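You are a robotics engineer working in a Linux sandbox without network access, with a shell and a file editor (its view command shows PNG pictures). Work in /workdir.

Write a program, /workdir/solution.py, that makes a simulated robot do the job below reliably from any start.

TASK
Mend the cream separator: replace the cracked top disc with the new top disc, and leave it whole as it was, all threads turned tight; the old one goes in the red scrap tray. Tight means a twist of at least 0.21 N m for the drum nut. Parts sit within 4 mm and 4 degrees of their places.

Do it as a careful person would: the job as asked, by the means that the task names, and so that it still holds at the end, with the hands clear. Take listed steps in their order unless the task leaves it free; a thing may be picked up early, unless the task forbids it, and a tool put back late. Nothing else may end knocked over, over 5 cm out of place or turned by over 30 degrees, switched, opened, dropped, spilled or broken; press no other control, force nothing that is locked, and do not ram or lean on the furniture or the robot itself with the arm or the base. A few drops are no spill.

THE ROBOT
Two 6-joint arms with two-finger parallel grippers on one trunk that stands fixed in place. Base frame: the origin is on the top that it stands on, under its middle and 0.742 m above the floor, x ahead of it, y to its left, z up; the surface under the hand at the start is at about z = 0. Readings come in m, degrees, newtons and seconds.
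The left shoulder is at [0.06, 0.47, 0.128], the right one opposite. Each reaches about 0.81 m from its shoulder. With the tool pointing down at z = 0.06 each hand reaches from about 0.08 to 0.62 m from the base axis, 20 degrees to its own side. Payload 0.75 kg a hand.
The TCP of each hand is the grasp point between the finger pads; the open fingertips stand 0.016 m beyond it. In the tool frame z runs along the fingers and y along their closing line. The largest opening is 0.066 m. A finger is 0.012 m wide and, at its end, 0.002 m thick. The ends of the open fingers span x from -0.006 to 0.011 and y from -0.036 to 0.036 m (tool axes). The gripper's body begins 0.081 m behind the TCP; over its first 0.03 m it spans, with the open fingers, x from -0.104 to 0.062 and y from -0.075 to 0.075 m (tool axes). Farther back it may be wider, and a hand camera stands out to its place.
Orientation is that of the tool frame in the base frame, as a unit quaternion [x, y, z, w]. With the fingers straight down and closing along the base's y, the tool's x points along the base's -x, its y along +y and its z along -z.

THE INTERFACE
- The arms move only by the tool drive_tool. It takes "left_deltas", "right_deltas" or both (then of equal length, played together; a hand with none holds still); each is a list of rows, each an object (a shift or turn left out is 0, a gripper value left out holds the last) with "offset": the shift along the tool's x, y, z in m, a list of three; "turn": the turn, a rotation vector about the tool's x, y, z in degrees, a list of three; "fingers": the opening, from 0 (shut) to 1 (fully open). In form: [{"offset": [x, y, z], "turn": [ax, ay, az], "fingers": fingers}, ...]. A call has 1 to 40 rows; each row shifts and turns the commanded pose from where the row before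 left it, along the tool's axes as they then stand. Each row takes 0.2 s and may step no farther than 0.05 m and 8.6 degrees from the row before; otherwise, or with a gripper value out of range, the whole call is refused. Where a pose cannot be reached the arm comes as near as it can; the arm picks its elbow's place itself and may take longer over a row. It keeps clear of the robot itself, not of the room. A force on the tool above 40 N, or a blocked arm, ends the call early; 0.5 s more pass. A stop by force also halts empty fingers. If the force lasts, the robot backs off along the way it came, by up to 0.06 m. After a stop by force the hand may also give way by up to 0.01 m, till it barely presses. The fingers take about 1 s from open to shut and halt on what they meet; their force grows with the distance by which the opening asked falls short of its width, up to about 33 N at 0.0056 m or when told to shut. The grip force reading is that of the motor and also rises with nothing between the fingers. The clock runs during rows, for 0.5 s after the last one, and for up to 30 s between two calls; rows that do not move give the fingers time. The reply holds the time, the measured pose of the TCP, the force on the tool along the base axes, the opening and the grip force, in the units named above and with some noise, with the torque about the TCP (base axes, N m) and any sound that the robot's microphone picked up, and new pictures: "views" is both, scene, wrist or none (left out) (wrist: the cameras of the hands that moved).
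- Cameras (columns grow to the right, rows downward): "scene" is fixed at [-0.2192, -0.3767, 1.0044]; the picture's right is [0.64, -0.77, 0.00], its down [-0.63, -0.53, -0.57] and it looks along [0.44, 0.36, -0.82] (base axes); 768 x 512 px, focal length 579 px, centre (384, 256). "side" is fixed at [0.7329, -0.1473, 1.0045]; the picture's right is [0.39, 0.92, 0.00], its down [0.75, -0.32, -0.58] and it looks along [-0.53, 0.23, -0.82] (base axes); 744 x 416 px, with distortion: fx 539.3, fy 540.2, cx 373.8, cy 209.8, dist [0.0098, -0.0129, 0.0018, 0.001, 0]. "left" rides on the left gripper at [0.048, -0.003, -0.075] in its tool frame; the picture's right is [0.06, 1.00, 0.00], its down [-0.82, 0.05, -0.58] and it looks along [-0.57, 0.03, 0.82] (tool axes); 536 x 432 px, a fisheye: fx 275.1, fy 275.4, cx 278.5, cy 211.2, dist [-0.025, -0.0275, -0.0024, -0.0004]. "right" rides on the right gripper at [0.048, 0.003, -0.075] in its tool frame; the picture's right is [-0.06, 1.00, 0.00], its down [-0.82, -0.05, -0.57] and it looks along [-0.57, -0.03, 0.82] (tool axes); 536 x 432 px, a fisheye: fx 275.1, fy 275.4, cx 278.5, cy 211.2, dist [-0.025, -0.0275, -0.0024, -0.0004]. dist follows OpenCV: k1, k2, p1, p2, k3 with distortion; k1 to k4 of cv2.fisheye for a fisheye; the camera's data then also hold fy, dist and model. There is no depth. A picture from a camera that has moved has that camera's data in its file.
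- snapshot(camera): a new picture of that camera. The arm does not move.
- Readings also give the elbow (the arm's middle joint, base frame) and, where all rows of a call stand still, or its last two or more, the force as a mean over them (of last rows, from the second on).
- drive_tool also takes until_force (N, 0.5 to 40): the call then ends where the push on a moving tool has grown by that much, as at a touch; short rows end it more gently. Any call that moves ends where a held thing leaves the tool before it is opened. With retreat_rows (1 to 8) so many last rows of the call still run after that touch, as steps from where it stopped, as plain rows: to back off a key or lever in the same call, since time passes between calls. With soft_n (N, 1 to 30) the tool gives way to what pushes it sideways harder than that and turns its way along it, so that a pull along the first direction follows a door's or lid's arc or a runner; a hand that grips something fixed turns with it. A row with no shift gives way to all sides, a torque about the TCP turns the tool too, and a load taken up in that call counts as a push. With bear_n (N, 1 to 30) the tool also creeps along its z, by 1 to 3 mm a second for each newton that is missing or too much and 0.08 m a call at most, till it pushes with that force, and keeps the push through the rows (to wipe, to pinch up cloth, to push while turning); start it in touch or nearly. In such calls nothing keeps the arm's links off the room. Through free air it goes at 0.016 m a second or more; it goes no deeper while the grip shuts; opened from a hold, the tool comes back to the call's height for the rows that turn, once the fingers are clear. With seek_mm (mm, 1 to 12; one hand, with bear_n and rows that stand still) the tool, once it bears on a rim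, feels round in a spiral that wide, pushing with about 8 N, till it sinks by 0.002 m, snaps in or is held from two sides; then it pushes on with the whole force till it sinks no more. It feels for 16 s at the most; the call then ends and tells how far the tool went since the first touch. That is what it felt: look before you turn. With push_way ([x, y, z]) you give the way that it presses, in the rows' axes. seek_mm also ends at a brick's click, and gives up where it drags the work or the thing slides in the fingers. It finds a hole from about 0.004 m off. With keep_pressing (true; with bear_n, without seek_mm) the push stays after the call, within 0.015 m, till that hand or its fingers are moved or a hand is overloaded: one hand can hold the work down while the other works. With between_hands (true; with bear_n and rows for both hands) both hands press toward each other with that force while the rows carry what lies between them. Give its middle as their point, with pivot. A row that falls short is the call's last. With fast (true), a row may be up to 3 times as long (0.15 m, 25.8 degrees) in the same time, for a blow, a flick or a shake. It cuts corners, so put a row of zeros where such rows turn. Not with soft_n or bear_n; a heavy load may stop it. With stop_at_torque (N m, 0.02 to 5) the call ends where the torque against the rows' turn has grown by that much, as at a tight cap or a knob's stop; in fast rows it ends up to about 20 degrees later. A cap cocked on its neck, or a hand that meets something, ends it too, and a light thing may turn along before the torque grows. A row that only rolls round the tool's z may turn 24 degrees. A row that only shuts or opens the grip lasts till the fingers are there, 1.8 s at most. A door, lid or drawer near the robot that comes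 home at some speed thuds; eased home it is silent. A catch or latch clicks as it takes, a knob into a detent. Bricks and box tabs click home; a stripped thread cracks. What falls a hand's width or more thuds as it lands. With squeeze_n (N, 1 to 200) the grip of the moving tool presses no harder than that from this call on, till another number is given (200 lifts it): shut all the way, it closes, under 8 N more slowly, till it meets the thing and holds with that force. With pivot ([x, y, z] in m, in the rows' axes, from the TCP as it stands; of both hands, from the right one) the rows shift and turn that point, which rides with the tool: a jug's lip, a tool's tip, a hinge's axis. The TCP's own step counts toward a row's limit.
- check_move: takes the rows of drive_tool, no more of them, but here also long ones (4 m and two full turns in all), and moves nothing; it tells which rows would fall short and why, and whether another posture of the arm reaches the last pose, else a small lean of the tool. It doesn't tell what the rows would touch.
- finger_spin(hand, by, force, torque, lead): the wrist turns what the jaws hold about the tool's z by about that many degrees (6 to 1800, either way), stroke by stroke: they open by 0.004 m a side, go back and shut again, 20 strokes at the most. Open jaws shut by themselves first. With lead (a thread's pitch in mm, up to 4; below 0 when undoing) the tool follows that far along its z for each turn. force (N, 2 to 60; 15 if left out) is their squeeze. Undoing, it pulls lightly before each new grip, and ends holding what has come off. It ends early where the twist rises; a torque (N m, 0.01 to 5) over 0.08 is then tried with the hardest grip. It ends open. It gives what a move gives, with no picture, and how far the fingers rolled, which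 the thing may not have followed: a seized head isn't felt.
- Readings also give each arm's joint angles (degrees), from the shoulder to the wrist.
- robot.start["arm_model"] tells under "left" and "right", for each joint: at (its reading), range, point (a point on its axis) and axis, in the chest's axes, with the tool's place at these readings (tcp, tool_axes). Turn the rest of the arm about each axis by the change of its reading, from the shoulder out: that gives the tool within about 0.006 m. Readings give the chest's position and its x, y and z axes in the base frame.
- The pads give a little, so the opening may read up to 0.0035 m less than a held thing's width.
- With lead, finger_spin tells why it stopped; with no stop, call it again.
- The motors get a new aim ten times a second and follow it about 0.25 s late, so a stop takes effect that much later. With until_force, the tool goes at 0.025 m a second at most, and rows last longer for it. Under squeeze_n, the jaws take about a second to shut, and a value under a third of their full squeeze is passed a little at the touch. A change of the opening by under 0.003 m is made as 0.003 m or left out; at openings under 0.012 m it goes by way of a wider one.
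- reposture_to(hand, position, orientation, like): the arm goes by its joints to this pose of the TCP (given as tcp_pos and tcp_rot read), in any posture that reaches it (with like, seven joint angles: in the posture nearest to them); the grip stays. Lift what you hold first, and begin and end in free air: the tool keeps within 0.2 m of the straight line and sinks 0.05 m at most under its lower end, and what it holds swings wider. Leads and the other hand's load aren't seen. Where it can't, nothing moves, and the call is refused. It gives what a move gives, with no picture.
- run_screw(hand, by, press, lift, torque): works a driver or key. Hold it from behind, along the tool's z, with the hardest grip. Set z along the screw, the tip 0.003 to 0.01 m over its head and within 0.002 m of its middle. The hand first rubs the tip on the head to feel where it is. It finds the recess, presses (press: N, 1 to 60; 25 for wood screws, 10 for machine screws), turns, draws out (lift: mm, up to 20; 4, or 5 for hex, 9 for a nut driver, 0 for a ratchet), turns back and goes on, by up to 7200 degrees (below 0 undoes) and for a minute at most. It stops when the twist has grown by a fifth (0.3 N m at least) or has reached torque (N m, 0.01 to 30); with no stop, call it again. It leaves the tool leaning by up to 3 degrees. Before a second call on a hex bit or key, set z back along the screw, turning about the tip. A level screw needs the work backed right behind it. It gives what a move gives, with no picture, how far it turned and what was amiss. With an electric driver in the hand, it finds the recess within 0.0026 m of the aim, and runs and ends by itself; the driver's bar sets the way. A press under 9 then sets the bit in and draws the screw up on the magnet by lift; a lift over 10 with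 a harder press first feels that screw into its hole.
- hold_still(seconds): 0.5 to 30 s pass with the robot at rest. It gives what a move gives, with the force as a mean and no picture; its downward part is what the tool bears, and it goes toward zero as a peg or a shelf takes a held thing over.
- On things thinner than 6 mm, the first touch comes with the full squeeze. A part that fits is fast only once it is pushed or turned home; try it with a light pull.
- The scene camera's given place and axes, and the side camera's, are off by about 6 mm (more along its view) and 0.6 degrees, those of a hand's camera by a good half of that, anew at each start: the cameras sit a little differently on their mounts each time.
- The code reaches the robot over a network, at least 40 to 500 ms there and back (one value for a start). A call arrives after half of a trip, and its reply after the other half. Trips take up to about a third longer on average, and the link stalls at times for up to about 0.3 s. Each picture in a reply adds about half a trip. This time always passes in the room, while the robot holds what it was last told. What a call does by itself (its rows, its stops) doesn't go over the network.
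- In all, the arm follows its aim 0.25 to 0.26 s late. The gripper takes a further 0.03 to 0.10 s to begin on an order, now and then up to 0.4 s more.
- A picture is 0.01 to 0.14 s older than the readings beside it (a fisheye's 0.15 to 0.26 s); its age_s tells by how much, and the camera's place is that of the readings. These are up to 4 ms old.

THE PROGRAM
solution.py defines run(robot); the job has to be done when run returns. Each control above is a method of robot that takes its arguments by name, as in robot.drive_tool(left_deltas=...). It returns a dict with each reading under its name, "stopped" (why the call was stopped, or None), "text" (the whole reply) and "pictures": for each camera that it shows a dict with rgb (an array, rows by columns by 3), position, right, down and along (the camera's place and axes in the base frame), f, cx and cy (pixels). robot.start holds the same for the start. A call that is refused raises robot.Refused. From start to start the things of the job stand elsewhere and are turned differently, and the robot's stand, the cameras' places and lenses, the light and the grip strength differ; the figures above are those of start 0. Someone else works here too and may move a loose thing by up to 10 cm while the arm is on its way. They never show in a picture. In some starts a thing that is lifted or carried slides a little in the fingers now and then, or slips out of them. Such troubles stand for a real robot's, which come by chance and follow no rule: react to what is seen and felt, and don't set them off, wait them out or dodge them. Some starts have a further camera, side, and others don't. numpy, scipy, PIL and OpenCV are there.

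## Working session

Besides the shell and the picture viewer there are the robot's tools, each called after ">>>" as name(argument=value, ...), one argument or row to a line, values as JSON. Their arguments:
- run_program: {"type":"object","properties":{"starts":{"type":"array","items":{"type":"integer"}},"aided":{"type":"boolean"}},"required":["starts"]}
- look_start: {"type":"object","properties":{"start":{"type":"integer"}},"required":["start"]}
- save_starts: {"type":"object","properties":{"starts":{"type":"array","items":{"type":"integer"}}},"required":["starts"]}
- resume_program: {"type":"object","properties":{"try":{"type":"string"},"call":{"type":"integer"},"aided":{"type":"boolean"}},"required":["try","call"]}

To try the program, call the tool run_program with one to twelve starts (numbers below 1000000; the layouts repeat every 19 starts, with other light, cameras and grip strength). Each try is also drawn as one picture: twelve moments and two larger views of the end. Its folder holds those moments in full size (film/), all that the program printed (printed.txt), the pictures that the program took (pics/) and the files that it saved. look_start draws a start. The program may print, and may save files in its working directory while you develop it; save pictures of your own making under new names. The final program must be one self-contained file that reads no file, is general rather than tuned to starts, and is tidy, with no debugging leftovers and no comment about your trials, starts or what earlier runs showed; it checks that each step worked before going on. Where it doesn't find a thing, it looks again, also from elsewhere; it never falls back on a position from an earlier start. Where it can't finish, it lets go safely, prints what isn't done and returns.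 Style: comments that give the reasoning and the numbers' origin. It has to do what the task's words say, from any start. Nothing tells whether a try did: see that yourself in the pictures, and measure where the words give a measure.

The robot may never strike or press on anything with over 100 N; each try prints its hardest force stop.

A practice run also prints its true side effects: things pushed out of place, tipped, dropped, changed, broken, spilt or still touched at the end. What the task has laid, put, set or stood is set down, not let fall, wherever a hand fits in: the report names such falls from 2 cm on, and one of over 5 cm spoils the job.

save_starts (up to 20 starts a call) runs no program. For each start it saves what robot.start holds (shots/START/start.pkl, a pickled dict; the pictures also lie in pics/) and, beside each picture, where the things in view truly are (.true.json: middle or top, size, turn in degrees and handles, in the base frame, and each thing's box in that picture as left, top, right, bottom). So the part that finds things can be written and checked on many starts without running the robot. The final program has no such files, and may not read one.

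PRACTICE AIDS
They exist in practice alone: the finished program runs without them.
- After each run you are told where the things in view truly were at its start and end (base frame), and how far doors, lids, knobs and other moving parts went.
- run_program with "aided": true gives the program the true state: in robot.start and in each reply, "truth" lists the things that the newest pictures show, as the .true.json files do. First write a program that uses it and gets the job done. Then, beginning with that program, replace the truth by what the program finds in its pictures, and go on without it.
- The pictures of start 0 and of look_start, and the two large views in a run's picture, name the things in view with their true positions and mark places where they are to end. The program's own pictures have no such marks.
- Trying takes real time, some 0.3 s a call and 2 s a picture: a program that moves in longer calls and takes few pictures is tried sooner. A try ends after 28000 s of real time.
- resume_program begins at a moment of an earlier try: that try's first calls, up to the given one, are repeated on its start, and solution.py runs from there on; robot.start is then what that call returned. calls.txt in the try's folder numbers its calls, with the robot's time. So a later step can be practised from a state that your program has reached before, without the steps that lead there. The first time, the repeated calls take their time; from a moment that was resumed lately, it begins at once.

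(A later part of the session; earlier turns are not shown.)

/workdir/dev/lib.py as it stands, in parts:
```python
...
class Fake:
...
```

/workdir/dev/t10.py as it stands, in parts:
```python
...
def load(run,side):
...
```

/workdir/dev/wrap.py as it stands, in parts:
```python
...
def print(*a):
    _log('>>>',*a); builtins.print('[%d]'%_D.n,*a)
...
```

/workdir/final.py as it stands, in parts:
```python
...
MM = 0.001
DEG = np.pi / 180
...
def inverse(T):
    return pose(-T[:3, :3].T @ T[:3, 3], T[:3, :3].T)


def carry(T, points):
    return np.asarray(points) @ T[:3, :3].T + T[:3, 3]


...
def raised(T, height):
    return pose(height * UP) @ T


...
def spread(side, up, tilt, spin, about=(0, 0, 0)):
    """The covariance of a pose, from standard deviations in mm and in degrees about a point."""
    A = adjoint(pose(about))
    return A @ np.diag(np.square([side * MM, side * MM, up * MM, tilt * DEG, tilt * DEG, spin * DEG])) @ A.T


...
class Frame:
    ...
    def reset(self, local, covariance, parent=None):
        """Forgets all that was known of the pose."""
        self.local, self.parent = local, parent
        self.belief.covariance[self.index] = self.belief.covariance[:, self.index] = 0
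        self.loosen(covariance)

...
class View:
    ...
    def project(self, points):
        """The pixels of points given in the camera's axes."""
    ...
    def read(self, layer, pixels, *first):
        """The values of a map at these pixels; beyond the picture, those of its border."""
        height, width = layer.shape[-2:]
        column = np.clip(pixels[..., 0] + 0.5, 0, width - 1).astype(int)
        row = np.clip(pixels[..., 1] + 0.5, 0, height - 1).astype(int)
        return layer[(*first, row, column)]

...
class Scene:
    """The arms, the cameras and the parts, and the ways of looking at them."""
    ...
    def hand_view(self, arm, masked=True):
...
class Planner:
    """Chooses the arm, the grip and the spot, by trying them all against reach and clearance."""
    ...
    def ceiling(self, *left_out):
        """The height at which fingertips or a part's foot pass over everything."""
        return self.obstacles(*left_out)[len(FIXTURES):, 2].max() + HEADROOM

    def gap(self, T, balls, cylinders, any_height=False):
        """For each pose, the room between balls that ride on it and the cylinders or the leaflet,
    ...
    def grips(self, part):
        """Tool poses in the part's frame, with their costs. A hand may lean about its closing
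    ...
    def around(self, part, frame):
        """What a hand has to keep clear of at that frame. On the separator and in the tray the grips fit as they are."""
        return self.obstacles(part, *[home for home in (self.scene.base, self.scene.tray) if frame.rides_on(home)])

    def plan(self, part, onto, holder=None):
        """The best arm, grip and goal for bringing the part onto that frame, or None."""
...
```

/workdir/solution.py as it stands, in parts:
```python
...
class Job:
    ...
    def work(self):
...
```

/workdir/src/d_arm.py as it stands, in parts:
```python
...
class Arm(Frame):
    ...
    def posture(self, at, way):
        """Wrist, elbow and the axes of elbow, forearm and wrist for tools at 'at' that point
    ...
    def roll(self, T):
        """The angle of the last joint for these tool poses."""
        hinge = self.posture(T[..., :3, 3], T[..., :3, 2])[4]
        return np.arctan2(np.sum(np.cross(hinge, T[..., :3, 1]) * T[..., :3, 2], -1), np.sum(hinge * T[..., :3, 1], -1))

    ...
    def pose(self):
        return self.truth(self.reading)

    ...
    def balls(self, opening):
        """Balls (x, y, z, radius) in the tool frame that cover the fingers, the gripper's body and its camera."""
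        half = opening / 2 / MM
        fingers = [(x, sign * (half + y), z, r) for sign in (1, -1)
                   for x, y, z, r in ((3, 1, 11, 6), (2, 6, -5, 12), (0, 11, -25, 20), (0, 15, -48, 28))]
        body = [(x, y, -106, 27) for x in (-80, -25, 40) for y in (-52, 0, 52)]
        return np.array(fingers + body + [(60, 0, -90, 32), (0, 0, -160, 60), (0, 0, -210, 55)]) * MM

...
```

View /workdir/runs/016_start0/film.png

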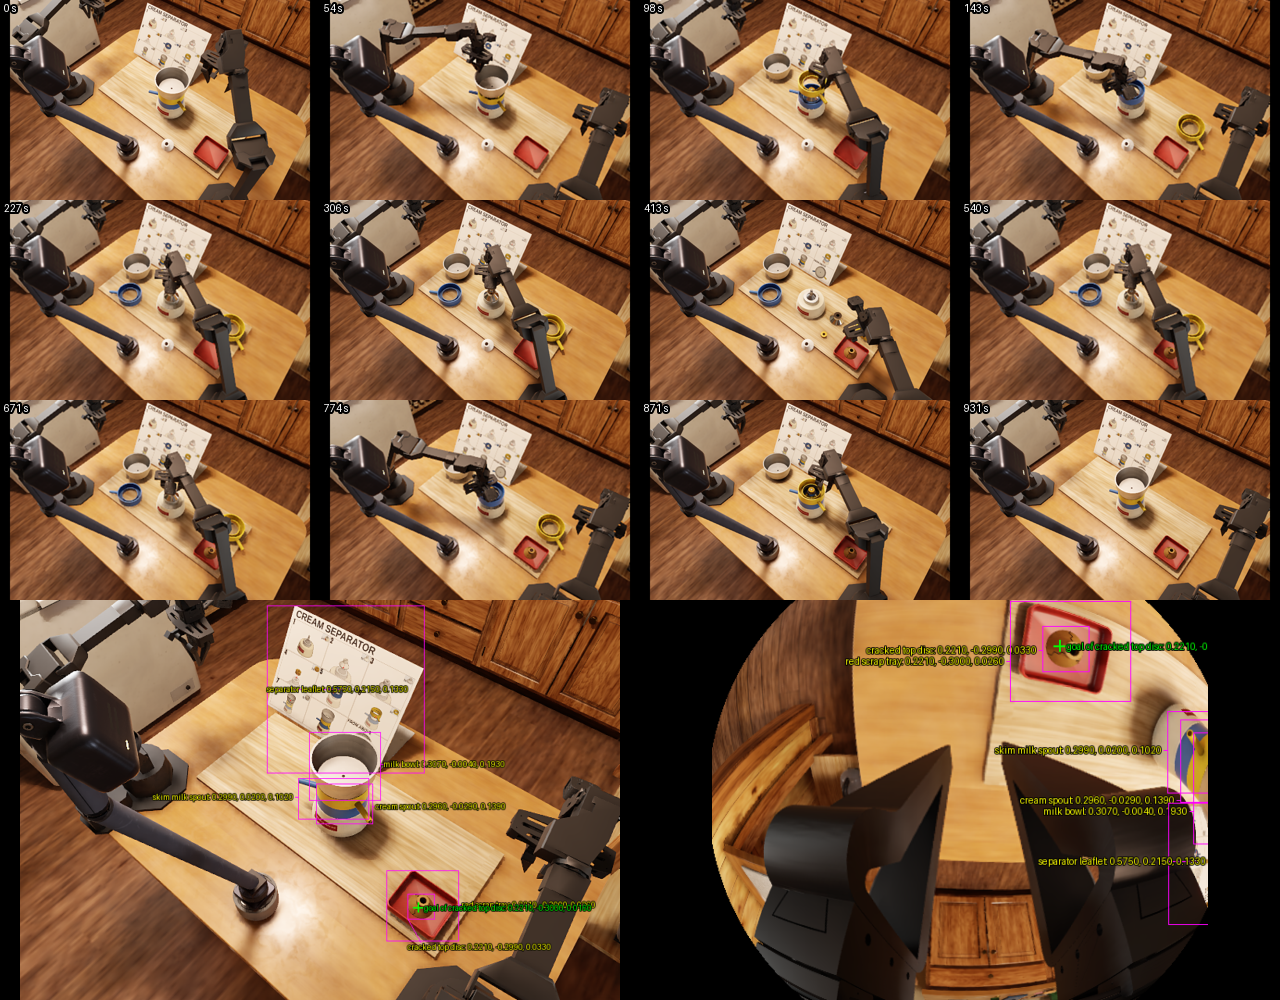

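```bash
cd /workdir; awk '/== [0-9]+ transfer yellow spout/{n++} n>=2' runs/016_start2/log.txt | awk '/transfer bowl/{exit} 1' | grep -v "^    [0-9]\|miss \[" | cut -c1-200; echo; grep "yellow spout" runs/016_start2/log.txt | head -22 | cut -c1-200
```

```text
  == 529 transfer yellow spout 
    == 529 fetch yellow spout 
      missing False 28/0.72/n96/z1.7 62/0.74/n270/z2.1 base [356.8 -56.5  12.4] tilt 0.2 yaw 1.8 [err [2. 1. 0.] tilt 0 yaw -90.0]
      missing False 23/0.68/n182/z1.1 14/0.74/n191/z5.2 yellow spout [429.4 252.7  12.2] tilt 0.3 yaw -121.8 [err [-1.  1. -0.] tilt 0 yaw -119.0]
      missing False 21/0.80/n83/z2.0 22/0.80/n158/z3.7 bowl [ 438.2 -354.8   13.3] tilt 0.4 yaw -0.1 [err [3. 1. 1.] tilt 0 yaw -91.0]
      missing False 23/0.64/n118/z2.8 19/0.58/n110/z2.4 tray [ 282.1 -344.1   12. ] tilt 0.1 yaw -89.5 [err [12.  6.  0.] tilt 0 yaw -90.0]
      == 531 pick left yellow spout 
        == 531 reach left yellow spout 
          == 531 go_home right
          == 532 travel left 
      see hand True 35/0.80/n360/z1.6 yellow spout [429.4 252.8  12.3] tilt 0.3 yaw -121.6 [err [-1.  1. -0.] tilt 0 yaw -119.0]
      see hand True 39/0.84/n496/z1.6 yellow spout [429.4 253.   12.4] tilt 0.4 yaw -121.7 [err [-1.  1. -0.] tilt 0 yaw -119.0]
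          == 536 align left yellow spout   
      see hand True 37/0.82/n525/z2.2 yellow spout [429.5 253.5  12.5] tilt 0.4 yaw -121.7 [err [-1.  2. -0.] tilt 0 yaw -119.0]
         lower left -0.5
          == 539 align left yellow spout   
      see hand True 40/0.85/n407/z1.1 yellow spout [429.6 253.7  12.5] tilt 0.4 yaw -121.7 [err [-1.  2.  0.] tilt 0 yaw -119.0]
      see hand True 40/0.86/n398/z0.8 yellow spout [429.6 253.8  12.5] tilt 0.4 yaw -121.7 [err [-1.  2.  0.] tilt 0 yaw -119.0]
        == 544 shut left yellow spout
        == 545 take_up left yellow spout
        == 545 lift left yellow spout board
      see hand True 37/0.85/n360/z2.0 yellow spout [425.7 251.7  34.5] tilt 5.1 yaw -119.4 [err [-2.  2. -1.] tilt 5 yaw -115.0]
          == 547 travel left 
    == 549 put left yellow spout  
      == 549 bring left yellow spout  
        == 549 travel left 
      see hand True 39/0.85/n358/z0.2 yellow spout [356.2 -55.  186.3] tilt 2.0 yaw -110.0 [err [1. 2. 1.] tilt 2 yaw -105.0]
      see hand True 45/0.76/n214/z1.3 base [356.4 -56.3  12.5] tilt 0.2 yaw 1.8 [err [1. 1. 0.] tilt 0 yaw -90.0]
         held rel aim [-1.1  0.2 71.5] [ 1.6  0.6 -0.4]
        == 551 align left    
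      see hand True 39/0.84/n358/z0.1 yellow spout [357.8 -57.  165.4] tilt 0.6 yaw -109.5 [err [1. 2. 1.] tilt 0 yaw -105.0]
      see hand True 57/0.78/n259/z1.0 base [356.4 -56.2  12.5] tilt 0.2 yaw 1.8 [err [1. 1. 0.] tilt 0 yaw -90.0]
         held rel aim [ 0.4  2.  49.8] [0.3 0.1 0.1]
      see hand True 38/0.84/n358/z0.1 yellow spout [356.8 -57.2 163.8] tilt 0.3 yaw -109.5 [err [1. 2. 1.] tilt 0 yaw -105.0]
      see hand True 60/0.79/n265/z0.9 base [356.5 -56.4  12.5] tilt 0.2 yaw 1.8 [err [1. 1. 0.] tilt 0 yaw -90.0]
         held rel aim [ 0.7  1.  48.3] [0.1 0.1 0. ]
         lower left -10.8
        == 556 align left    
      see hand True 39/0.86/n351/z0.9 yellow spout [356.6 -56.9 129.5] tilt 0.7 yaw -109.7 [err [1. 2. 0.] tilt 1 yaw -105.0]
      see hand True 85/0.81/n338/z2.2 base [356.5 -56.3  12.5] tilt 0.2 yaw 1.8 [err [1. 1. 0.] tilt 0 yaw -90.0]
         held rel aim [ 0.6  0.7 14.1] [ 0.2 -0.6 -0.3]
         lower left 0.2
      == 566 let_go left yellow spout  
        == 567 travel left 
      see hand True 118/0.82/n849/z2.7 base [356.5 -56.2  12.5] tilt 0.2 yaw 1.8 [err [1. 1. 0.] tilt 0 yaw -90.0]
         yellow spout [356.9 -58.4 115.8] tilt 0.1 yaw -109.4 [err [0. 2. 0.] tilt 0 yaw -105.0]

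  == 41 take_off yellow spout
    == 41 transfer yellow spout board
      == 41 fetch yellow spout board
        == 43 pick left yellow spout 
          == 43 reach left yellow spout 
         yellow spout [355.1 -55.9 115.3] tilt 0.2 yaw -110.0 [err [ 0. -1. -0.] tilt 0 yaw -110.0]
            == 47 align left yellow spout   
         yellow spout [355.  -55.8 115.4] tilt 0.3 yaw -109.9 [err [ 0. -1. -0.] tilt 0 yaw -110.0]
            == 59 align left yellow spout   
         yellow spout [355.1 -55.8 115.4] tilt 0.3 yaw -109.9 [err [ 0. -1. -0.] tilt 0 yaw -110.0]
          == 61 shut left yellow spout
          == 62 take_up left yellow spout
          == 62 lift left yellow spout 
      see hand True 39/0.86/n367/z1.7 yellow spout [358.2 -57.4 125.6] tilt 2.0 yaw -107.2 [err [ 0. -1.  0.] tilt 2 yaw -106.0]
      see hand True 40/0.86/n375/z0.2 yellow spout [355.3 -55.9 131.6] tilt 0.6 yaw -109.8 [err [ 0. -1.  0.] tilt 0 yaw -108.0]
      == 68 put left yellow spout board 
        == 68 bring left yellow spout board 
      see hand True 40/0.86/n376/z0.3 yellow spout [426.  251.8 171. ] tilt 0.8 yaw -119.6 [err [-1. -1.  3.] tilt 1 yaw -118.0]
      see hand True 39/0.84/n374/z0.4 yellow spout [431.  254.9  26.2] tilt 0.2 yaw -119.8 [err [0. 2. 3.] tilt 1 yaw -119.0]
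        == 78 let_go left yellow spout board 
      see hand True 26/0.83/n460/z5.2 yellow spout [426.2 254.7  11.8] tilt 0.1 yaw -121.9 [err [-4.  3. -1.] tilt 0 yaw -119.0]
      missing False 3/0.77/n10/z1.7 10/0.59/n190/z4.3 yellow spout [426.2 254.7  11.8] tilt 0.1 yaw -121.9 [err [-4.  3. -1.] tilt 0 yaw -119.0]
```

```bash
cd /workdir; awk '/== [0-9]+ transfer blue spout/{n++} n>=2' runs/016_start8/log.txt | awk '/transfer yellow/{exit} 1' | grep -v "^    [0-9]\|miss \[" | cut -c1-200; echo; awk '/== [0-9]+ transfer yellow spout/{n++} n>=2' runs/016_start0/log.txt | head -50 | cut -c1-230
```

```text
  == 426 transfer blue spout 
    == 426 fetch blue spout 
      missing False 42/0.82/n149/z0.9 -inf/0.00/n6/z0.0 base [359.8  42.9  12.4] tilt 0.0 yaw -1.7 [err [ 4. -3.  0.] tilt 0 yaw -90.0]
      missing False 24/0.76/n213/z3.3 4/0.63/n11/z0.5 blue spout [269.  177.3  12.2] tilt 0.2 yaw 148.2 [err [ 6. -2.  0.] tilt 0 yaw 154.0]
      missing False 8/0.82/n21/z1.5 17/0.72/n127/z3.5 yellow spout [431.5 256.   12.4] tilt 0.1 yaw -90.4 [err [ 5. -4. -0.] tilt 0 yaw -90.0]
      missing False 24/0.85/n122/z3.1 12/0.84/n35/z2.3 bowl [279.  345.   12.6] tilt 0.1 yaw -0.7 [err [ 6. -2.  0.] tilt 0 yaw -89.0]
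      missing False 24/0.53/n170/z1.9 23/0.60/n124/z2.1 tray [ 277.9 -246.3   11.5] tilt 0.1 yaw -90.4 [err [ 8.  4. -0.] tilt 0 yaw -90.0]
      == 428 pick left blue spout 
        == 428 reach left blue spout 
          == 428 go_home right
          == 429 travel left 
      see hand True 37/0.81/n397/z0.7 blue spout [268.9 177.4  12.1] tilt 0.2 yaw 148.2 [err [ 5. -2.  0.] tilt 0 yaw 154.0]
      see hand True 40/0.84/n452/z0.9 blue spout [268.9 177.6  12.1] tilt 0.3 yaw 148.1 [err [ 5. -2.  0.] tilt 0 yaw 154.0]
          == 433 align left blue spout   
      see hand True 40/0.84/n448/z0.8 blue spout [268.9 177.6  12.2] tilt 0.2 yaw 148.1 [err [ 5. -2.  0.] tilt 0 yaw 154.0]
         lower left 0.7
          == 436 align left blue spout   
      see hand True 40/0.85/n439/z0.7 blue spout [268.9 177.7  12.2] tilt 0.2 yaw 148.1 [err [ 5. -2.  0.] tilt 0 yaw 154.0]
        == 438 shut left blue spout
        == 439 take_up left blue spout
        == 439 lift left blue spout board
      see hand True 37/0.83/n363/z1.5 blue spout [269.2 181.6  36.4] tilt 4.1 yaw 147.0 [err [ 5. -2.  0.] tilt 4 yaw 152.0]
          == 441 travel left 
    == 443 put left blue spout  
      == 443 bring left blue spout  
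        == 443 travel left 
      see hand True 39/0.85/n364/z0.5 blue spout [359.5  40.8 187.6] tilt 1.7 yaw 109.7 [err [ 3. -3.  2.] tilt 2 yaw 115.0]
      see hand True 60/0.84/n201/z1.1 base [360.1  42.9  12.4] tilt 0.0 yaw -1.7 [err [ 4. -3.  0.] tilt 0 yaw -90.0]
         held rel aim [ -1.8   1.4 105.8] [ 0.3  1.6 -0. ]
        == 445 align left    
      see hand True 39/0.84/n365/z0.4 blue spout [360.8  42.4 164. ] tilt 0.3 yaw 109.8 [err [ 4. -2.  1.] tilt 1 yaw 115.0]
      see hand True 67/0.80/n257/z1.0 base [360.2  43.   12.4] tilt 0.0 yaw -1.7 [err [ 4. -3.  0.] tilt 0 yaw -90.0]
         held rel aim [-1.  -0.4 81.7] [0.1 0.3 0.1]
         lower left -0.2
        == 449 align left    
      see hand True 40/0.86/n364/z0.7 blue spout [361.4  43.7 112. ] tilt 0.2 yaw 110.0 [err [ 4. -3.  1.] tilt 0 yaw 115.0]
      see hand True 61/0.82/n218/z2.4 base [360.1  43.   12.4] tilt 0.0 yaw -1.7 [err [ 4. -3.  0.] tilt 0 yaw -90.0]
         held rel aim [-0.  -1.3 29.1] [ 0.3 -0.2  0.2]
      see hand True 39/0.85/n364/z0.4 blue spout [360.2  43.6 111.7] tilt 0.4 yaw 109.9 [err [ 4. -3.  1.] tilt 0 yaw 115.0]
      see hand True 62/0.81/n216/z1.2 base [360.   42.9  12.4] tilt 0.0 yaw -1.6 [err [ 4. -3.  0.] tilt 0 yaw -90.0]
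         held rel aim [ 0.6 -0.5 29.3] [ 0.2 -0.4  0.1]
         lower left 0.1
      == 460 let_go left blue spout  
        == 461 travel left 
      see hand True 109/0.83/n698/z1.5 base [359.8  43.1  12.4] tilt 0.1 yaw -1.6 [err [ 4. -3.  0.] tilt 0 yaw -90.0]
         blue spout [359.1  43.6  82.2] tilt 0.1 yaw 108.7 [err [ 3. -3.  0.] tilt 0 yaw 114.0]

  == 482 transfer yellow spout 
    == 482 fetch yellow spout 
      missing False 34/0.81/n138/z4.9 58/0.74/n328/z4.9 base [301.9  -3.3  12.2] tilt 0.2 yaw -0.6 [err [-3.  1.  0.] tilt 0 yaw -90.0]
      missing False 15/0.81/n214/z5.9 14/0.81/n117/z4.9 yellow spout [ 377.  -304.4   13.1] tilt 0.2 yaw -119.6 [err [-2.  0.  1.] tilt 0 yaw -120.0]
      missing False 0/0.77/n7/z2.6 12/0.82/n162/z6.1 bowl [368.7 288.1  12. ] tilt 0.4 yaw -0.2 [err [-4.  1. -1.] tilt 0 yaw -89.0]
      missing False 32/0.79/n154/z4.4 24/0.75/n136/z4.9 tray [ 217.5 -301.    11.4] tilt 0.1 yaw -90.1 [err [-3. -1. -1.] tilt 0 yaw -90.0]
      == 484 pick right yellow spout 
        == 484 reach right yellow spout 
          == 484 go_home left
            == 484 travel left 
    485 804s l 23 d [ 324.   151.3 -124.8] [  -1.9   -1.7 -102.9]   -> [284.2 430.6 292.5] F [0.0, -0.8, -1.9] T [0.02, -0.1, 0.02] op 20.4 0.0 j -2.3  
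    486 805s r 2 d [0 0 0] [0 0 0]  0.30303030303030304 -> [ 277.3 -431.9  292.9] F [-0.2, 0.1, 0.1] T [0.04, 0.03, 0.0] op 20.2 0.0 j -0.3  
          == 486 travel right 
    487 808s r 7 d [-108.9   50.8  106.5] [-2.2 -0.7  9.4]   -> [ 379.8 -369.6  189.5] F [-2.9, -1.0, -0.9] T [-0.06, 0.05, 0.02] op 20.2 0.0 j 15.4  
      see hand True 38/0.83/n411/z1.3 yellow spout [ 377.2 -304.1   13.2] tilt 0.2 yaw -119.6 [err [-2.  0.  1.] tilt 0 yaw -120.0]
    489 810s r 4 d [-1.9  0.6 63.1] [-0.5 -0.4  0. ]   -> [ 386.9 -362.5  132.5] F [0.7, 1.0, 1.7] T [-0.06, 0.04, 0.04] op 20.2 0.1 j 15.5  
      see hand True 40/0.83/n499/z0.9 yellow spout [ 377.1 -304.    13.2] tilt 0.2 yaw -119.6 [err [-2.  1.  1.] tilt 0 yaw -120.0]
          == 490 align right yellow spout   
    491 812s r 4 d [ 5.4 -5.4 45.2] [ 0.2  0.9 -0.1]   -> [ 382.7 -362.6   85.8] F [0.2, 1.2, 0.8] T [-0.04, 0.04, 0.0] op 20.2 0.0 j 14.1  
      see hand False -6/0.17/n502/z0.6 -3/0.23/n480/z1.7 yellow spout [ 377.1 -304.    13.2] tilt 0.2 yaw -119.6 [err [  3. -54.   1.] tilt 0 yaw -119.0]
>>> Trying to fit the yellow spout: the yellow spout doesn't show where it was.
  == 492 recover
    493 815s l 2 d [0 0 0] [0 0 0]  0.6969696969696969 -> [284.  430.4 295. ] F [0.1, 0.2, -0.6] T [0.0, -0.02, 0.01] op 46.4 0.1 j -2.3  
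    == 493 go_home left
    494 816s r 2 d [0 0 0] [0 0 0]  0.6969696969696969 -> [ 382.5 -362.9   84.8] F [0.3, 0.3, 1.7] T [-0.05, 0.1, 0.01] op 46.1 0.0 j 14.1  
    == 494 go_home right
      == 494 travel right 
    495 819s r 7 d [  -0.9    8.1 -105.3] [-0.1  0.  -0.2]   -> [ 380.5 -362.7  178.9] F [0.2, 0.1, -0.8] T [0.04, -0.09, -0.02] op 46.1 0.1 j 15.4  
    496 820s r 2 d [ -1.3   0.5 -11.4] [-0.3 -1.7 -0.2]   -> [ 382.1 -363.1  190.7] F [0.2, -0.2, -1.7] T [0.02, -0.01, -0.02] op 46.1 0.1 j 15.4  
    497 822s r 7 d [ 105.2  -55.1 -109.2] [ 3.4  0.2 -9.2]   -> [ 278.6 -432.   297.5] F [-1.0, 0.9, -2.4] T [0.05, -0.07, 0.02] op 46.1 0.0 j 0.4  
  == 497 transfer yellow spout 
    == 497 fetch yellow spout 
      missing False 66/0.78/n345/z5.1 60/0.75/n341/z4.8 base [302.1  -3.3  12.2] tilt 0.2 yaw -0.6
      missing True 5/0.34/n214/z1.1 -1/0.25/n118/z1.6 yellow spout [ 377.1 -304.    13.2] tilt 0.2 yaw -119.6 [err [  3. -54.   1.] tilt 0 yaw -119.0]
      FIND True 34/0.84/n213/z0.3 26/0.81/n145/z2.6 9/0.41/n204/z0.3 1/0.27/n227/z0.8 10/0.44/n174/z0.6 6/0.38/n190/z1.8 30/0.82/n145/z0.2 31/0.84/n215/z2.6 26/0.77/n145/z1.3 28/0.79/n208/z2.4 4/0.33/n208/z0.3 5/0.41/n93/z1.7 2/0.
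>>> The yellow spout has been moved.
      missing False 14/0.81/n147/z5.4 14/0.84/n162/z6.0 bowl [368.5 288.2  11.9] tilt 0.3 yaw -0.2 [err [-5.  1. -1.] tilt 0 yaw -89.0]
      missing False 32/0.78/n154/z4.3 24/0.75/n136/z4.9 tray [ 217.4 -300.9   11.2] tilt 0.1 yaw -90.1 [err [-4. -1. -1.] tilt 0 yaw -90.0]
      == 499 pick right yellow spout 
        == 499 reach right yellow spout 
          == 499 go_home left
    500 829s r 2 d [0 0 0] [0 0 0]  0.30303030303030304 -> [ 278.3 -432.2  299. ] F [0.1, -0.2, -0.4] T [0.0, -0.09, -0.03] op 20.2 0.1 j 0.3  
          == 500 travel right 
    501 832s r 8 d [-108.5  101.3  115.2] [-2.8  0.8  9.2]   -> [ 375.4 -316.7  192.3] F [-3.2, -1.5, -0.5] T [-0.07, 0.07, -0.01] op 20.2 0.1 j 23.7  
      see hand True 29/0.82/n411/z4.2 yellow spout [ 372.6 -253.    12.4] tilt 0.0 yaw -119.5 [err [-1. -3. -0.] tilt 0 yaw -119.0]
    503 834s r 4 d [-1.9  1.2 66.1] [-0.9  0.4  0.5]   -> [ 382.1 -309.9  131. ] F [0.8, 0.0, 1.7] T [-0.07, 0.07, 0.0] op 20.2 0.1 j 23.3  
      see hand True 38/0.84/n493/z2.2 yellow spout [ 372.4 -252.5   12.4] tilt 0.0 yaw -119.4 [err [-1. -2. -0.] tilt 0 yaw -119.0]
          == 504 align right yellow spout   
    505 836s r 4 d [ 4.5 -4.2 44.2] [ 0.4  0.5 -0. ]   -> [ 379.4 -310.7   87.7] F [0.6, 0.4, 1.7] T [-0.04, 0.07, 0.04] op 20.2 0.1 j 23.1  
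      see hand True 40/0.84/n500/z1.4 yellow spout [ 372.3 -252.2   12.4] tilt 0.0 yaw -119.5 [err [-1. -2. -0.] tilt 0 yaw -119.0]
```

```bash
cd /workdir; awk '/== [0-9]+ transfer yellow spout/{n++} n>=2' runs/016_start5/log.txt | awk '/transfer bowl/{exit} 1' | grep -v "miss \[\|missing" | cut -c1-200 | head -150 | grep -n "travel\|>>>\|let_go\|lift\|shut\|^    [0-9].* [0-9][0-9] d\|see hand.*yellow" | head -70
```

```text
7:          == 479 travel left 
8:    480 694s l 12 d [130.9 278.6 -46.7] [ 4.6  6.  -0.4]   -> [312.5 311.5 190.3] F [2.0, -1.7, -1.2] T [-0.03, -0.04, 0.02] op 20.6 0.0 j 19.6  
9:      see hand True 35/0.79/n395/z1.4 yellow spout [296.5 254.7  12.4] tilt 0.1 yaw -119.5 [err [-2.  1. -0.] tilt 0 yaw -119.0]
11:      see hand True 37/0.80/n498/z1.8 yellow spout [296.9 254.4  12.4] tilt 0.1 yaw -119.5 [err [-2.  1. -0.] tilt 0 yaw -119.0]
14:      see hand True 38/0.80/n502/z0.4 yellow spout [296.9 254.4  12.4] tilt 0.0 yaw -119.5 [err [-2.  1. -0.] tilt 0 yaw -119.0]
18:      see hand True 39/0.84/n425/z0.6 yellow spout [297.  254.3  12.4] tilt 0.0 yaw -119.5 [err [-2.  1. -0.] tilt 0 yaw -119.0]
19:        == 487 shut left yellow spout
22:        == 488 lift left yellow spout board
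24:      see hand True 35/0.80/n380/z1.7 yellow spout [295.3 256.   34.9] tilt 1.9 yaw -117.6 [err [-3.  0. -1.] tilt 2 yaw -116.0]
25:          == 490 travel left 
31:            == 492 travel left 
33:      see hand True 36/0.80/n380/z0.2 yellow spout [422.2 253.8 180.1] tilt 0.8 yaw -120.1 [err [-1. -1.  1.] tilt 1 yaw -118.0]
41:      see hand True 38/0.82/n381/z0.2 yellow spout [423.1 256.4  27.4] tilt 0.4 yaw -119.5 [err [-2. -1.  1.] tilt 0 yaw -118.0]
48:          == 498 let_go left yellow spout board 
50:            == 499 travel left 
54:      see hand True 35/0.80/n401/z1.5 yellow spout [423.5 256.2  12.4] tilt 0.1 yaw -118.3 [err [-2. -1. -0.] tilt 0 yaw -118.0]
55:>>> Trying to fit the yellow spout: the yellow spout needs another grip.
59:      == 504 travel left 
69:          == 509 travel left 
71:      see hand True 36/0.80/n392/z0.7 yellow spout [423.8 255.9  12.5] tilt 0.1 yaw -118.2 [err [-1. -1. -0.] tilt 0 yaw -118.0]
73:      see hand True 37/0.80/n481/z0.6 yellow spout [423.7 256.1  12.5] tilt 0.1 yaw -118.2 [err [-1. -1. -0.] tilt 0 yaw -118.0]
76:      see hand True 37/0.79/n505/z0.6 yellow spout [423.8 256.1  12.5] tilt 0.1 yaw -118.2 [err [-1. -1. -0.] tilt 0 yaw -118.0]
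80:      see hand True 38/0.83/n411/z0.4 yellow spout [423.7 256.1  12.5] tilt 0.1 yaw -118.2 [err [-1. -1. -0.] tilt 0 yaw -118.0]
81:        == 517 shut left yellow spout
84:        == 518 lift left yellow spout board
86:      see hand True 35/0.81/n375/z2.1 yellow spout [422.1 256.7  32.4] tilt 2.9 yaw -115.1 [err [-2. -0. -0.] tilt 3 yaw -114.0]
87:          == 520 travel left 
93:            == 522 travel left 
95:      see hand True 37/0.81/n376/z0.4 yellow spout [424.5 255.9 178.6] tilt 0.6 yaw -119.9 [err [-2. -0.  1.] tilt 1 yaw -118.0]
103:      see hand True 37/0.82/n376/z0.1 yellow spout [424.2 255.3  27.2] tilt 0.3 yaw -119.7 [err [-2. -1.  1.] tilt 0 yaw -118.0]
110:          == 528 let_go left yellow spout board 
112:            == 529 travel left 
116:      see hand True 36/0.81/n407/z1.3 yellow spout [422.7 255.1  12.5] tilt 0.0 yaw -118.6 [err [-2. -1. -0.] tilt 0 yaw -118.0]
117:>>> Trying to fit the yellow spout: the yellow spout needs another grip.
121:      == 534 travel left 
131:          == 539 travel left 
133:      see hand True 37/0.80/n398/z0.4 yellow spout [422.6 255.1  12.5] tilt 0.1 yaw -118.5 [err [-2. -1. -0.] tilt 0 yaw -118.0]
135:      see hand True 38/0.80/n482/z0.5 yellow spout [422.6 255.2  12.5] tilt 0.1 yaw -118.5 [err [-2. -1.  0.] tilt 0 yaw -118.0]
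138:      see hand True 36/0.78/n504/z0.5 yellow spout [422.5 255.2  12.5] tilt 0.1 yaw -118.5 [err [-2. -1. -0.] tilt 0 yaw -118.0]
142:      see hand True 38/0.83/n404/z1.0 yellow spout [422.7 255.3  12.5] tilt 0.1 yaw -118.5 [err [-1. -1.  0.] tilt 0 yaw -118.0]
143:        == 547 shut left yellow spout
146:        == 548 lift left yellow spout board
148:      see hand True 35/0.81/n370/z1.8 yellow spout [420.2 255.7  31.7] tilt 2.8 yaw -116.0 [err [-1. -0. -1.] tilt 3 yaw -114.0]
149:          == 550 travel left 
```

```bash
cd /workdir; cat dev/t9.py; cat dev/mont.py; python - <<'E'
exec(open('/workdir/dev/lib.py').read())
S=Scene(Fake(0)); P=Planner(S); arm=S.arms['left']; arm.opening=0.003
S.robot.snapshot=lambda camera:{'pictures':{camera:S.robot.start['pictures'][camera]}}
v=S.hand_view(arm)
part=S.parts['blue spout']
G,C=P.grips(part)
pts=np.array([(x,0,14.6-(x-61)*.11) for x in range(75,116,10)])*MM
k=0
for b in range(30,331,15):
    row=[]
    for h in (90,-90):
        s=''
        for l in range(-28,29,7):
            px=v.project(carry(inverse(G[k]@arm.mount),pts)); s+=str(int(v.read(v.open,px).sum())); k+=1
        row.append(s)
    print(b,row)
cv2.imwrite('v/a.png',v.open*255)
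E
```

```text
exec(open('/workdir/dev/lib.py').read())
ims=[]
for i in map(int,sys.argv[1:]):
    r=Fake(i); s=Scene(r); pl=Planner(s); P=s.parts; t=time.time()
    for n in ('base','board','tray','new disc'): P[n].reset(r.true[n],spread(1,1,1,1))
    if r.T['new disc']['tilt']: P['new disc'].local=P['new disc'].local@pose(turn=(0,0,-r.T['new disc']['yaw']*DEG))@pose((0.004,0,0),(0,-16*DEG,0))
    steps=[(n,s.board) for n in ('bowl','yellow spout','blue spout','nut','hood')]+[('old disc',s.tray),('new disc',s.seats['old disc'])]+[(n,s.seats[n]) for n in ('hood','nut','blue spout','yellow spout','bowl')]
    im=np.full((300,480,3),255,np.uint8); px=lambda p:(int(240-p[1]*450),int(280-p[0]*450)); out=[]
    c=r.true['board'][:3,3]; cv2.rectangle(im,px(c+[.16,.38,0]),px(c-[.16,.38,0]),(150,150,150))
    for k,(n,onto) in enumerate(steps):
        res=pl.plan(P[n],onto)
        if res is None: out.append(n+' NONE'); break
        arm,g,goal=res; T0=P[n].pose()@g; P[n].reset(goal,spread(1,1,1,1),onto); T1=P[n].pose()@g
        if onto is s.board: P[n].hand_to(None)
        out.append('%s %s %.1f L%.0f r%.0f>%.0f'%(n[:4],arm.side[0],pl.cost,np.degrees(np.arccos(-T0[2,2])),arm.roll(T0)/DEG,arm.roll(T1)/DEG))
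        if k<7:
            for T in (T0,T1): cv2.line(im,px(T[:3,3]),px(T[:3,3]+T[:3,0]*0.03),(255,0,0) if arm.side=='left' else (0,150,0),2)
        if k==4:
            for x,y,_,rad in pl.obstacles(): cv2.circle(im,px((x,y)),int(rad*450),(0,0,0))
    cv2.putText(im,str(i),(5,20),0,0.6,(0,0,0)); ims.append(im)
    print(i,'%.0fs'%(time.time()-t),' | '.join(out))
sheet(ims,3)
import sys
from PIL import Image, ImageDraw
def mont(files, out, cols=3, scale=1.0, rot=False, crop=None):
    ims=[]
    for f in files:
        im=Image.open(f).convert('RGB')
        if crop: im=im.crop(crop)
        if rot: im=im.rotate(180)
        im=im.resize((int(im.width*scale),int(im.height*scale)),Image.LANCZOS)
        ImageDraw.Draw(im).text((3,3),f.split('/')[-1][:-4],fill=(0,255,0))
        ims.append(im)
    w=max(i.width for i in ims); h=max(i.height for i in ims)
    W=Image.new('RGB',(w*min(cols,len(ims)),h*((len(ims)+cols-1)//cols)))
    for k,im in enumerate(ims): W.paste(im,((k%cols)*w,(k//cols)*h))
    W.save(out)
if __name__=='__main__':
    import argparse
    a=argparse.ArgumentParser(); a.add_argument('files',nargs='+'); a.add_argument('-o',default='/workdir/v/a.png'); a.add_argument('-c',type=int,default=3); a.add_argument('-s',type=float,default=1); a.add_argument('-r',action='store_true'); a.add_argument('--crop',default=None)
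    a=a.parse_args(); mont(a.files,a.o,a.c,a.s,a.r,tuple(map(int,a.crop.split(','))) if a.crop else None)
30 ['445555555', '000000111']
45 ['111122345', '111222222']
60 ['000011224', '111112222']
75 ['000001123', '000000000']
90 ['000111234', '000000000']
105 ['000123455', '000000000']
120 ['001123555', '000000000']
135 ['011234555', '300000000']
150 ['012345555', '555200000']
165 ['123445555', '555555520']
180 ['455555555', '555555555']
195 ['555555420', '233455555']
210 ['554000000', '011234555']
225 ['100000000', '000123555']
240 ['000000000', '000113455']
255 ['000000000', '000111234']
270 ['000000000', '000000123']
285 ['000000000', '000000112']
300 ['122222333', '000001123']
315 ['111112222', '111123455']
330 ['000000000', '555555555']
```

```bash
cd /workdir; export OMP_NUM_THREADS=1 OPENBLAS_NUM_THREADS=1; python - <<'E'
exec(open('/workdir/dev/lib.py').read())
r=Fake(5); s=Scene(r); pl=Planner(s); P=s.parts
for n in ('base','board','tray'): P[n].reset(r.true[n],spread(1,1,1,1))
P['yellow spout'].reset(pose((.297,.254,.012),(0,0,-119.5*DEG)),spread(1,1,1,1))
P['bowl'].reset(pose((.435,-.356,.012)),spread(1,1,1,1))
part=P['yellow spout']; seat=s.seats['yellow spout']
arm,g,goal=pl.plan(part,seat); print(arm.side,pl.cost,g)
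for T in (part.pose()@g, seat.pose()@g, raised(seat.pose()@g,pl.ceiling(part)-seat.pose()[2,3])):
    wrist,_,_,fore,_=arm.posture(T[:3,3],T[:3,2]); print('spare',arm.upper+arm.fore-np.linalg.norm(wrist-arm.shoulder),'bend',np.degrees(np.arccos(fore@T[:3,2])),'roll',arm.roll(T)/DEG, pl.gap(T,arm.balls(.02),pl.around(part,seat)))
print(arm.upper,arm.fore,arm.hand)
E
grep -n "^    [0-9]" runs/016_start5/log.txt | awk '$2>=549 && $2<=556' | cut -c1-200
```

```text
left 2.810312507576675 [[ 0.019 -0.999  0.049 -0.061]
 [-0.934 -0.     0.358  0.   ]
 [-0.358 -0.052 -0.932  0.048]
 [ 0.     0.     0.     1.   ]]
spare 0.3371447501614113 bend 30.364019905129478 roll 3.6455277050615114 0.0827595885305336
spare 0.057446337756253074 bend 70.5519594011646 roll -42.55762499131939 0.13415267240719658
spare 0.030128316417478485 bend 82.95455834831174 roll -39.98252291049823 0.1494026724071966
0.30589705784789756 0.2999145211556119 0.19971574800200406
1216:    549 781s l 5 d [ -6.8  -3.1 -29.1] [0.1 0.  0.1]   -> [434.2 318.4  77.7] F [1.4, -0.5, -2.8] T [0.01, -0.11, -0.01] op 2.3 32.7 j 8.9  
1219:    551 784s l 9 d [ -28.3  -13.6 -141.3] [0.4 0.1 0.9]   -> [433.  317.4 222.1] F [0.5, -1.2, -2.5] T [0.0, -0.08, 0.0] op 2.3 33.5 j 9.3  
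1220:    552 785s l 2 d [-4.4 -2.3 -1.6] [-1.5 -1.4  2.9]   -> [436.  314.8 226.3] F [0.8, -0.7, -0.9] T [0.04, 0.07, 0.02] op 2.3 32.9 j 8.3  
1224:    553 788s l 12 d [   4.6 -316.6   11.3] [-2.8  1.1 -6.9]   -> [357.4   7.  229.8] F [-2.0, 4.2, -3.8] T [-0.02, -0.05, -0.03] op 2.3 33.1 j 51.5  
1229:    555 790s l 2 d [ 4.   0.9 17.8] [ 0.3  1.6 -1. ]   -> [358.6   4.9 198. ] F [2.8, -5.0, -0.2] T [0.09, -0.04, -0.01] op 2.3 33.3 j 52.8  
1230:    556 791s l 2 d [ -1.9   2.3 -13.5] [ 1.1 -0.9 -0.4]   -> [358.    6.8 211.7] F [2.4, -3.8, -0.3] T [0.01, 0.0, -0.01] op 2.3 32.9 j 53.0  
```

```bash
cd /workdir; export OMP_NUM_THREADS=1 OPENBLAS_NUM_THREADS=1; cat > dev/replay.py <<'E'
"""replay.py run upto : replays a run's log through that run's own solution.py, then drops into the code in argv[3]"""
import sys,pickle,os,numpy as np
run_dir,upto=os.path.abspath(sys.argv[1]),int(sys.argv[2])
src=open(run_dir+'/solution.py').read().split('# =================================================================== development wrapper')[0]
exec(compile(src,'solution.py','exec'))
np.set_printoptions(precision=3, suppress=True, linewidth=200)
L=[]
with open(run_dir+'/log.pkl','rb') as f:
    while len(L)<=upto:
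        try: L.append(pickle.load(f))
        except EOFError: break
class Done(BaseException): pass
class R:
    start=L[0][2]; n=0; Refused=KeyError
    def nxt(s,kind):
        s.n+=1
        if s.n>upto: raise Done
        assert L[s.n][0]==kind,(s.n,kind,L[s.n][0]); return L[s.n][2]
    def snapshot(s,camera): return s.nxt('snapshot')
    def drive_tool(s,**k): return s.nxt('drive')
job=Job(R())
try: job.work()
except Done: pass
S=job.scene; P=job.parts; pl=job.planner
exec(open(sys.argv[3]).read() if os.path.exists(sys.argv[3]) else sys.argv[3])
E
time python dev/replay.py runs/016_start5 492 "
part=P['yellow spout']; arm=part.parent; seat=S.seats['yellow spout']; g=inverse(part.local); print(g)
for T in (part.pose()@g, seat.pose()@g, raised(seat.pose()@g,pl.ceiling(part)-seat.pose()[2,3])):
    wrist,_,_,fore,_=arm.posture(T[:3,3],T[:3,2]); print('spare',arm.upper+arm.fore-np.linalg.norm(wrist-arm.shoulder),'bend',np.degrees(np.arccos(fore@T[:3,2])),'roll',arm.roll(T)/DEG, pl.gap(T,arm.balls(.02),pl.around(part,seat)))
print(pl.plan(part,seat,arm), pl.ceiling(part))
"
```

```text
[[ 0.216 -0.975 -0.046 -0.059]
 [-0.946 -0.221  0.237 -0.015]
 [-0.241 -0.008 -0.97   0.049]
 [ 0.     0.     0.     1.   ]]
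spare 0.2204889054341888 bend 74.9787688894386 roll -18.521946740715048 0.15479864240883448
spare 0.036155920775971406 bend 85.19435160307897 roll -54.04206488729383 0.14461085983794802
spare 0.008855142082205059 bend 100.46213438833676 roll -51.05068315138726 0.15987291241736698
None 0.1763474972945865
real	0m58.985s
user	0m59.046s
sys	0m0.330s
```

```bash
cd /workdir; F=""; for s in 0 1 2 3 4 5 7 8; do for c in blue yellow; do n=$(grep "let_go .* $c spout  *$" runs/016_start$s/log.txt | tail -1 | awk '{print $2}'); f=$(ls runs/016_start$s/ov/*_left.jpg runs/016_start$s/ov/*_right.jpg | sort | awk -F/ -v n=$n '{split($NF,a,"_"); if (a[1]+0<=n) l=$0} END{print l}'); F="$F $f"; echo $s $c $(grep -A8 "== $n let_go" runs/016_start$s/log.txt | grep "^ *$c spout"); done; done; python dev/mont.py $F -c 4 -s 0.5
```

```text
0 blue blue spout [302.5 -3.4 82.3] tilt 0.2 yaw 111.4 [err [-4. 2. 0.] tilt 0 yaw 107.0]
0 yellow yellow spout [301.1 -3.7 114.8] tilt 0.1 yaw -110.1 [err [-4. 1. -1.] tilt 0 yaw -110.0]
1 blue
1 yellow yellow spout [305. -8.2 114.8] tilt 0.2 yaw -109.3 [err [ 0. -2. -1.] tilt 0 yaw -109.0]
2 blue blue spout [356.4 -56.8 82.4] tilt 0.3 yaw 110.0 [err [1. 1. 0.] tilt 0 yaw 110.0]
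2 yellow yellow spout [356.9 -58.4 115.8] tilt 0.1 yaw -109.4 [err [0. 2. 0.] tilt 0 yaw -105.0]
3 blue blue spout [354.8 44.9 81.6] tilt 0.1 yaw 109.9 [err [ 1. -2. -0.] tilt 0 yaw 110.0]
3 yellow yellow spout [354.7 45. 114.8] tilt 0.1 yaw -109.5 [err [ 1. -1. -1.] tilt 0 yaw -110.0]
4 blue blue spout [299.6 -2.7 82.2] tilt 0.2 yaw 110.8 [err [-6. 2. 0.] tilt 0 yaw 109.0]
4 yellow yellow spout [297.7 -3.3 115.1] tilt 0.1 yaw -109.1 [err [-7. 2. -0.] tilt 0 yaw -109.0]
5 blue blue spout [350.9 -56.3 82.2] tilt 0.2 yaw 109.9 [err [-4. -1. 0.] tilt 0 yaw 110.0]
5 yellow yellow spout [351.3 -54.9 115.4] tilt 0.1 yaw -108.4 [err [-4. -1. -0.] tilt 0 yaw -108.0]
7 blue blue spout [357.9 43.5 81.8] tilt 0.2 yaw 109.8 [err [ 2. -1. -0.] tilt 0 yaw 111.0]
7 yellow yellow spout [357. 42.6 115.1] tilt 0.4 yaw -109.7 [err [ 1. -2. -0.] tilt 0 yaw -110.0]
8 blue blue spout [359.1 43.6 82.2] tilt 0.1 yaw 108.7 [err [ 3. -3. 0.] tilt 0 yaw 114.0]
8 yellow yellow spout [359.3 42.7 115.3] tilt 0.0 yaw -110.5 [err [ 3. -3. -0.] tilt 0 yaw -110.0]
```

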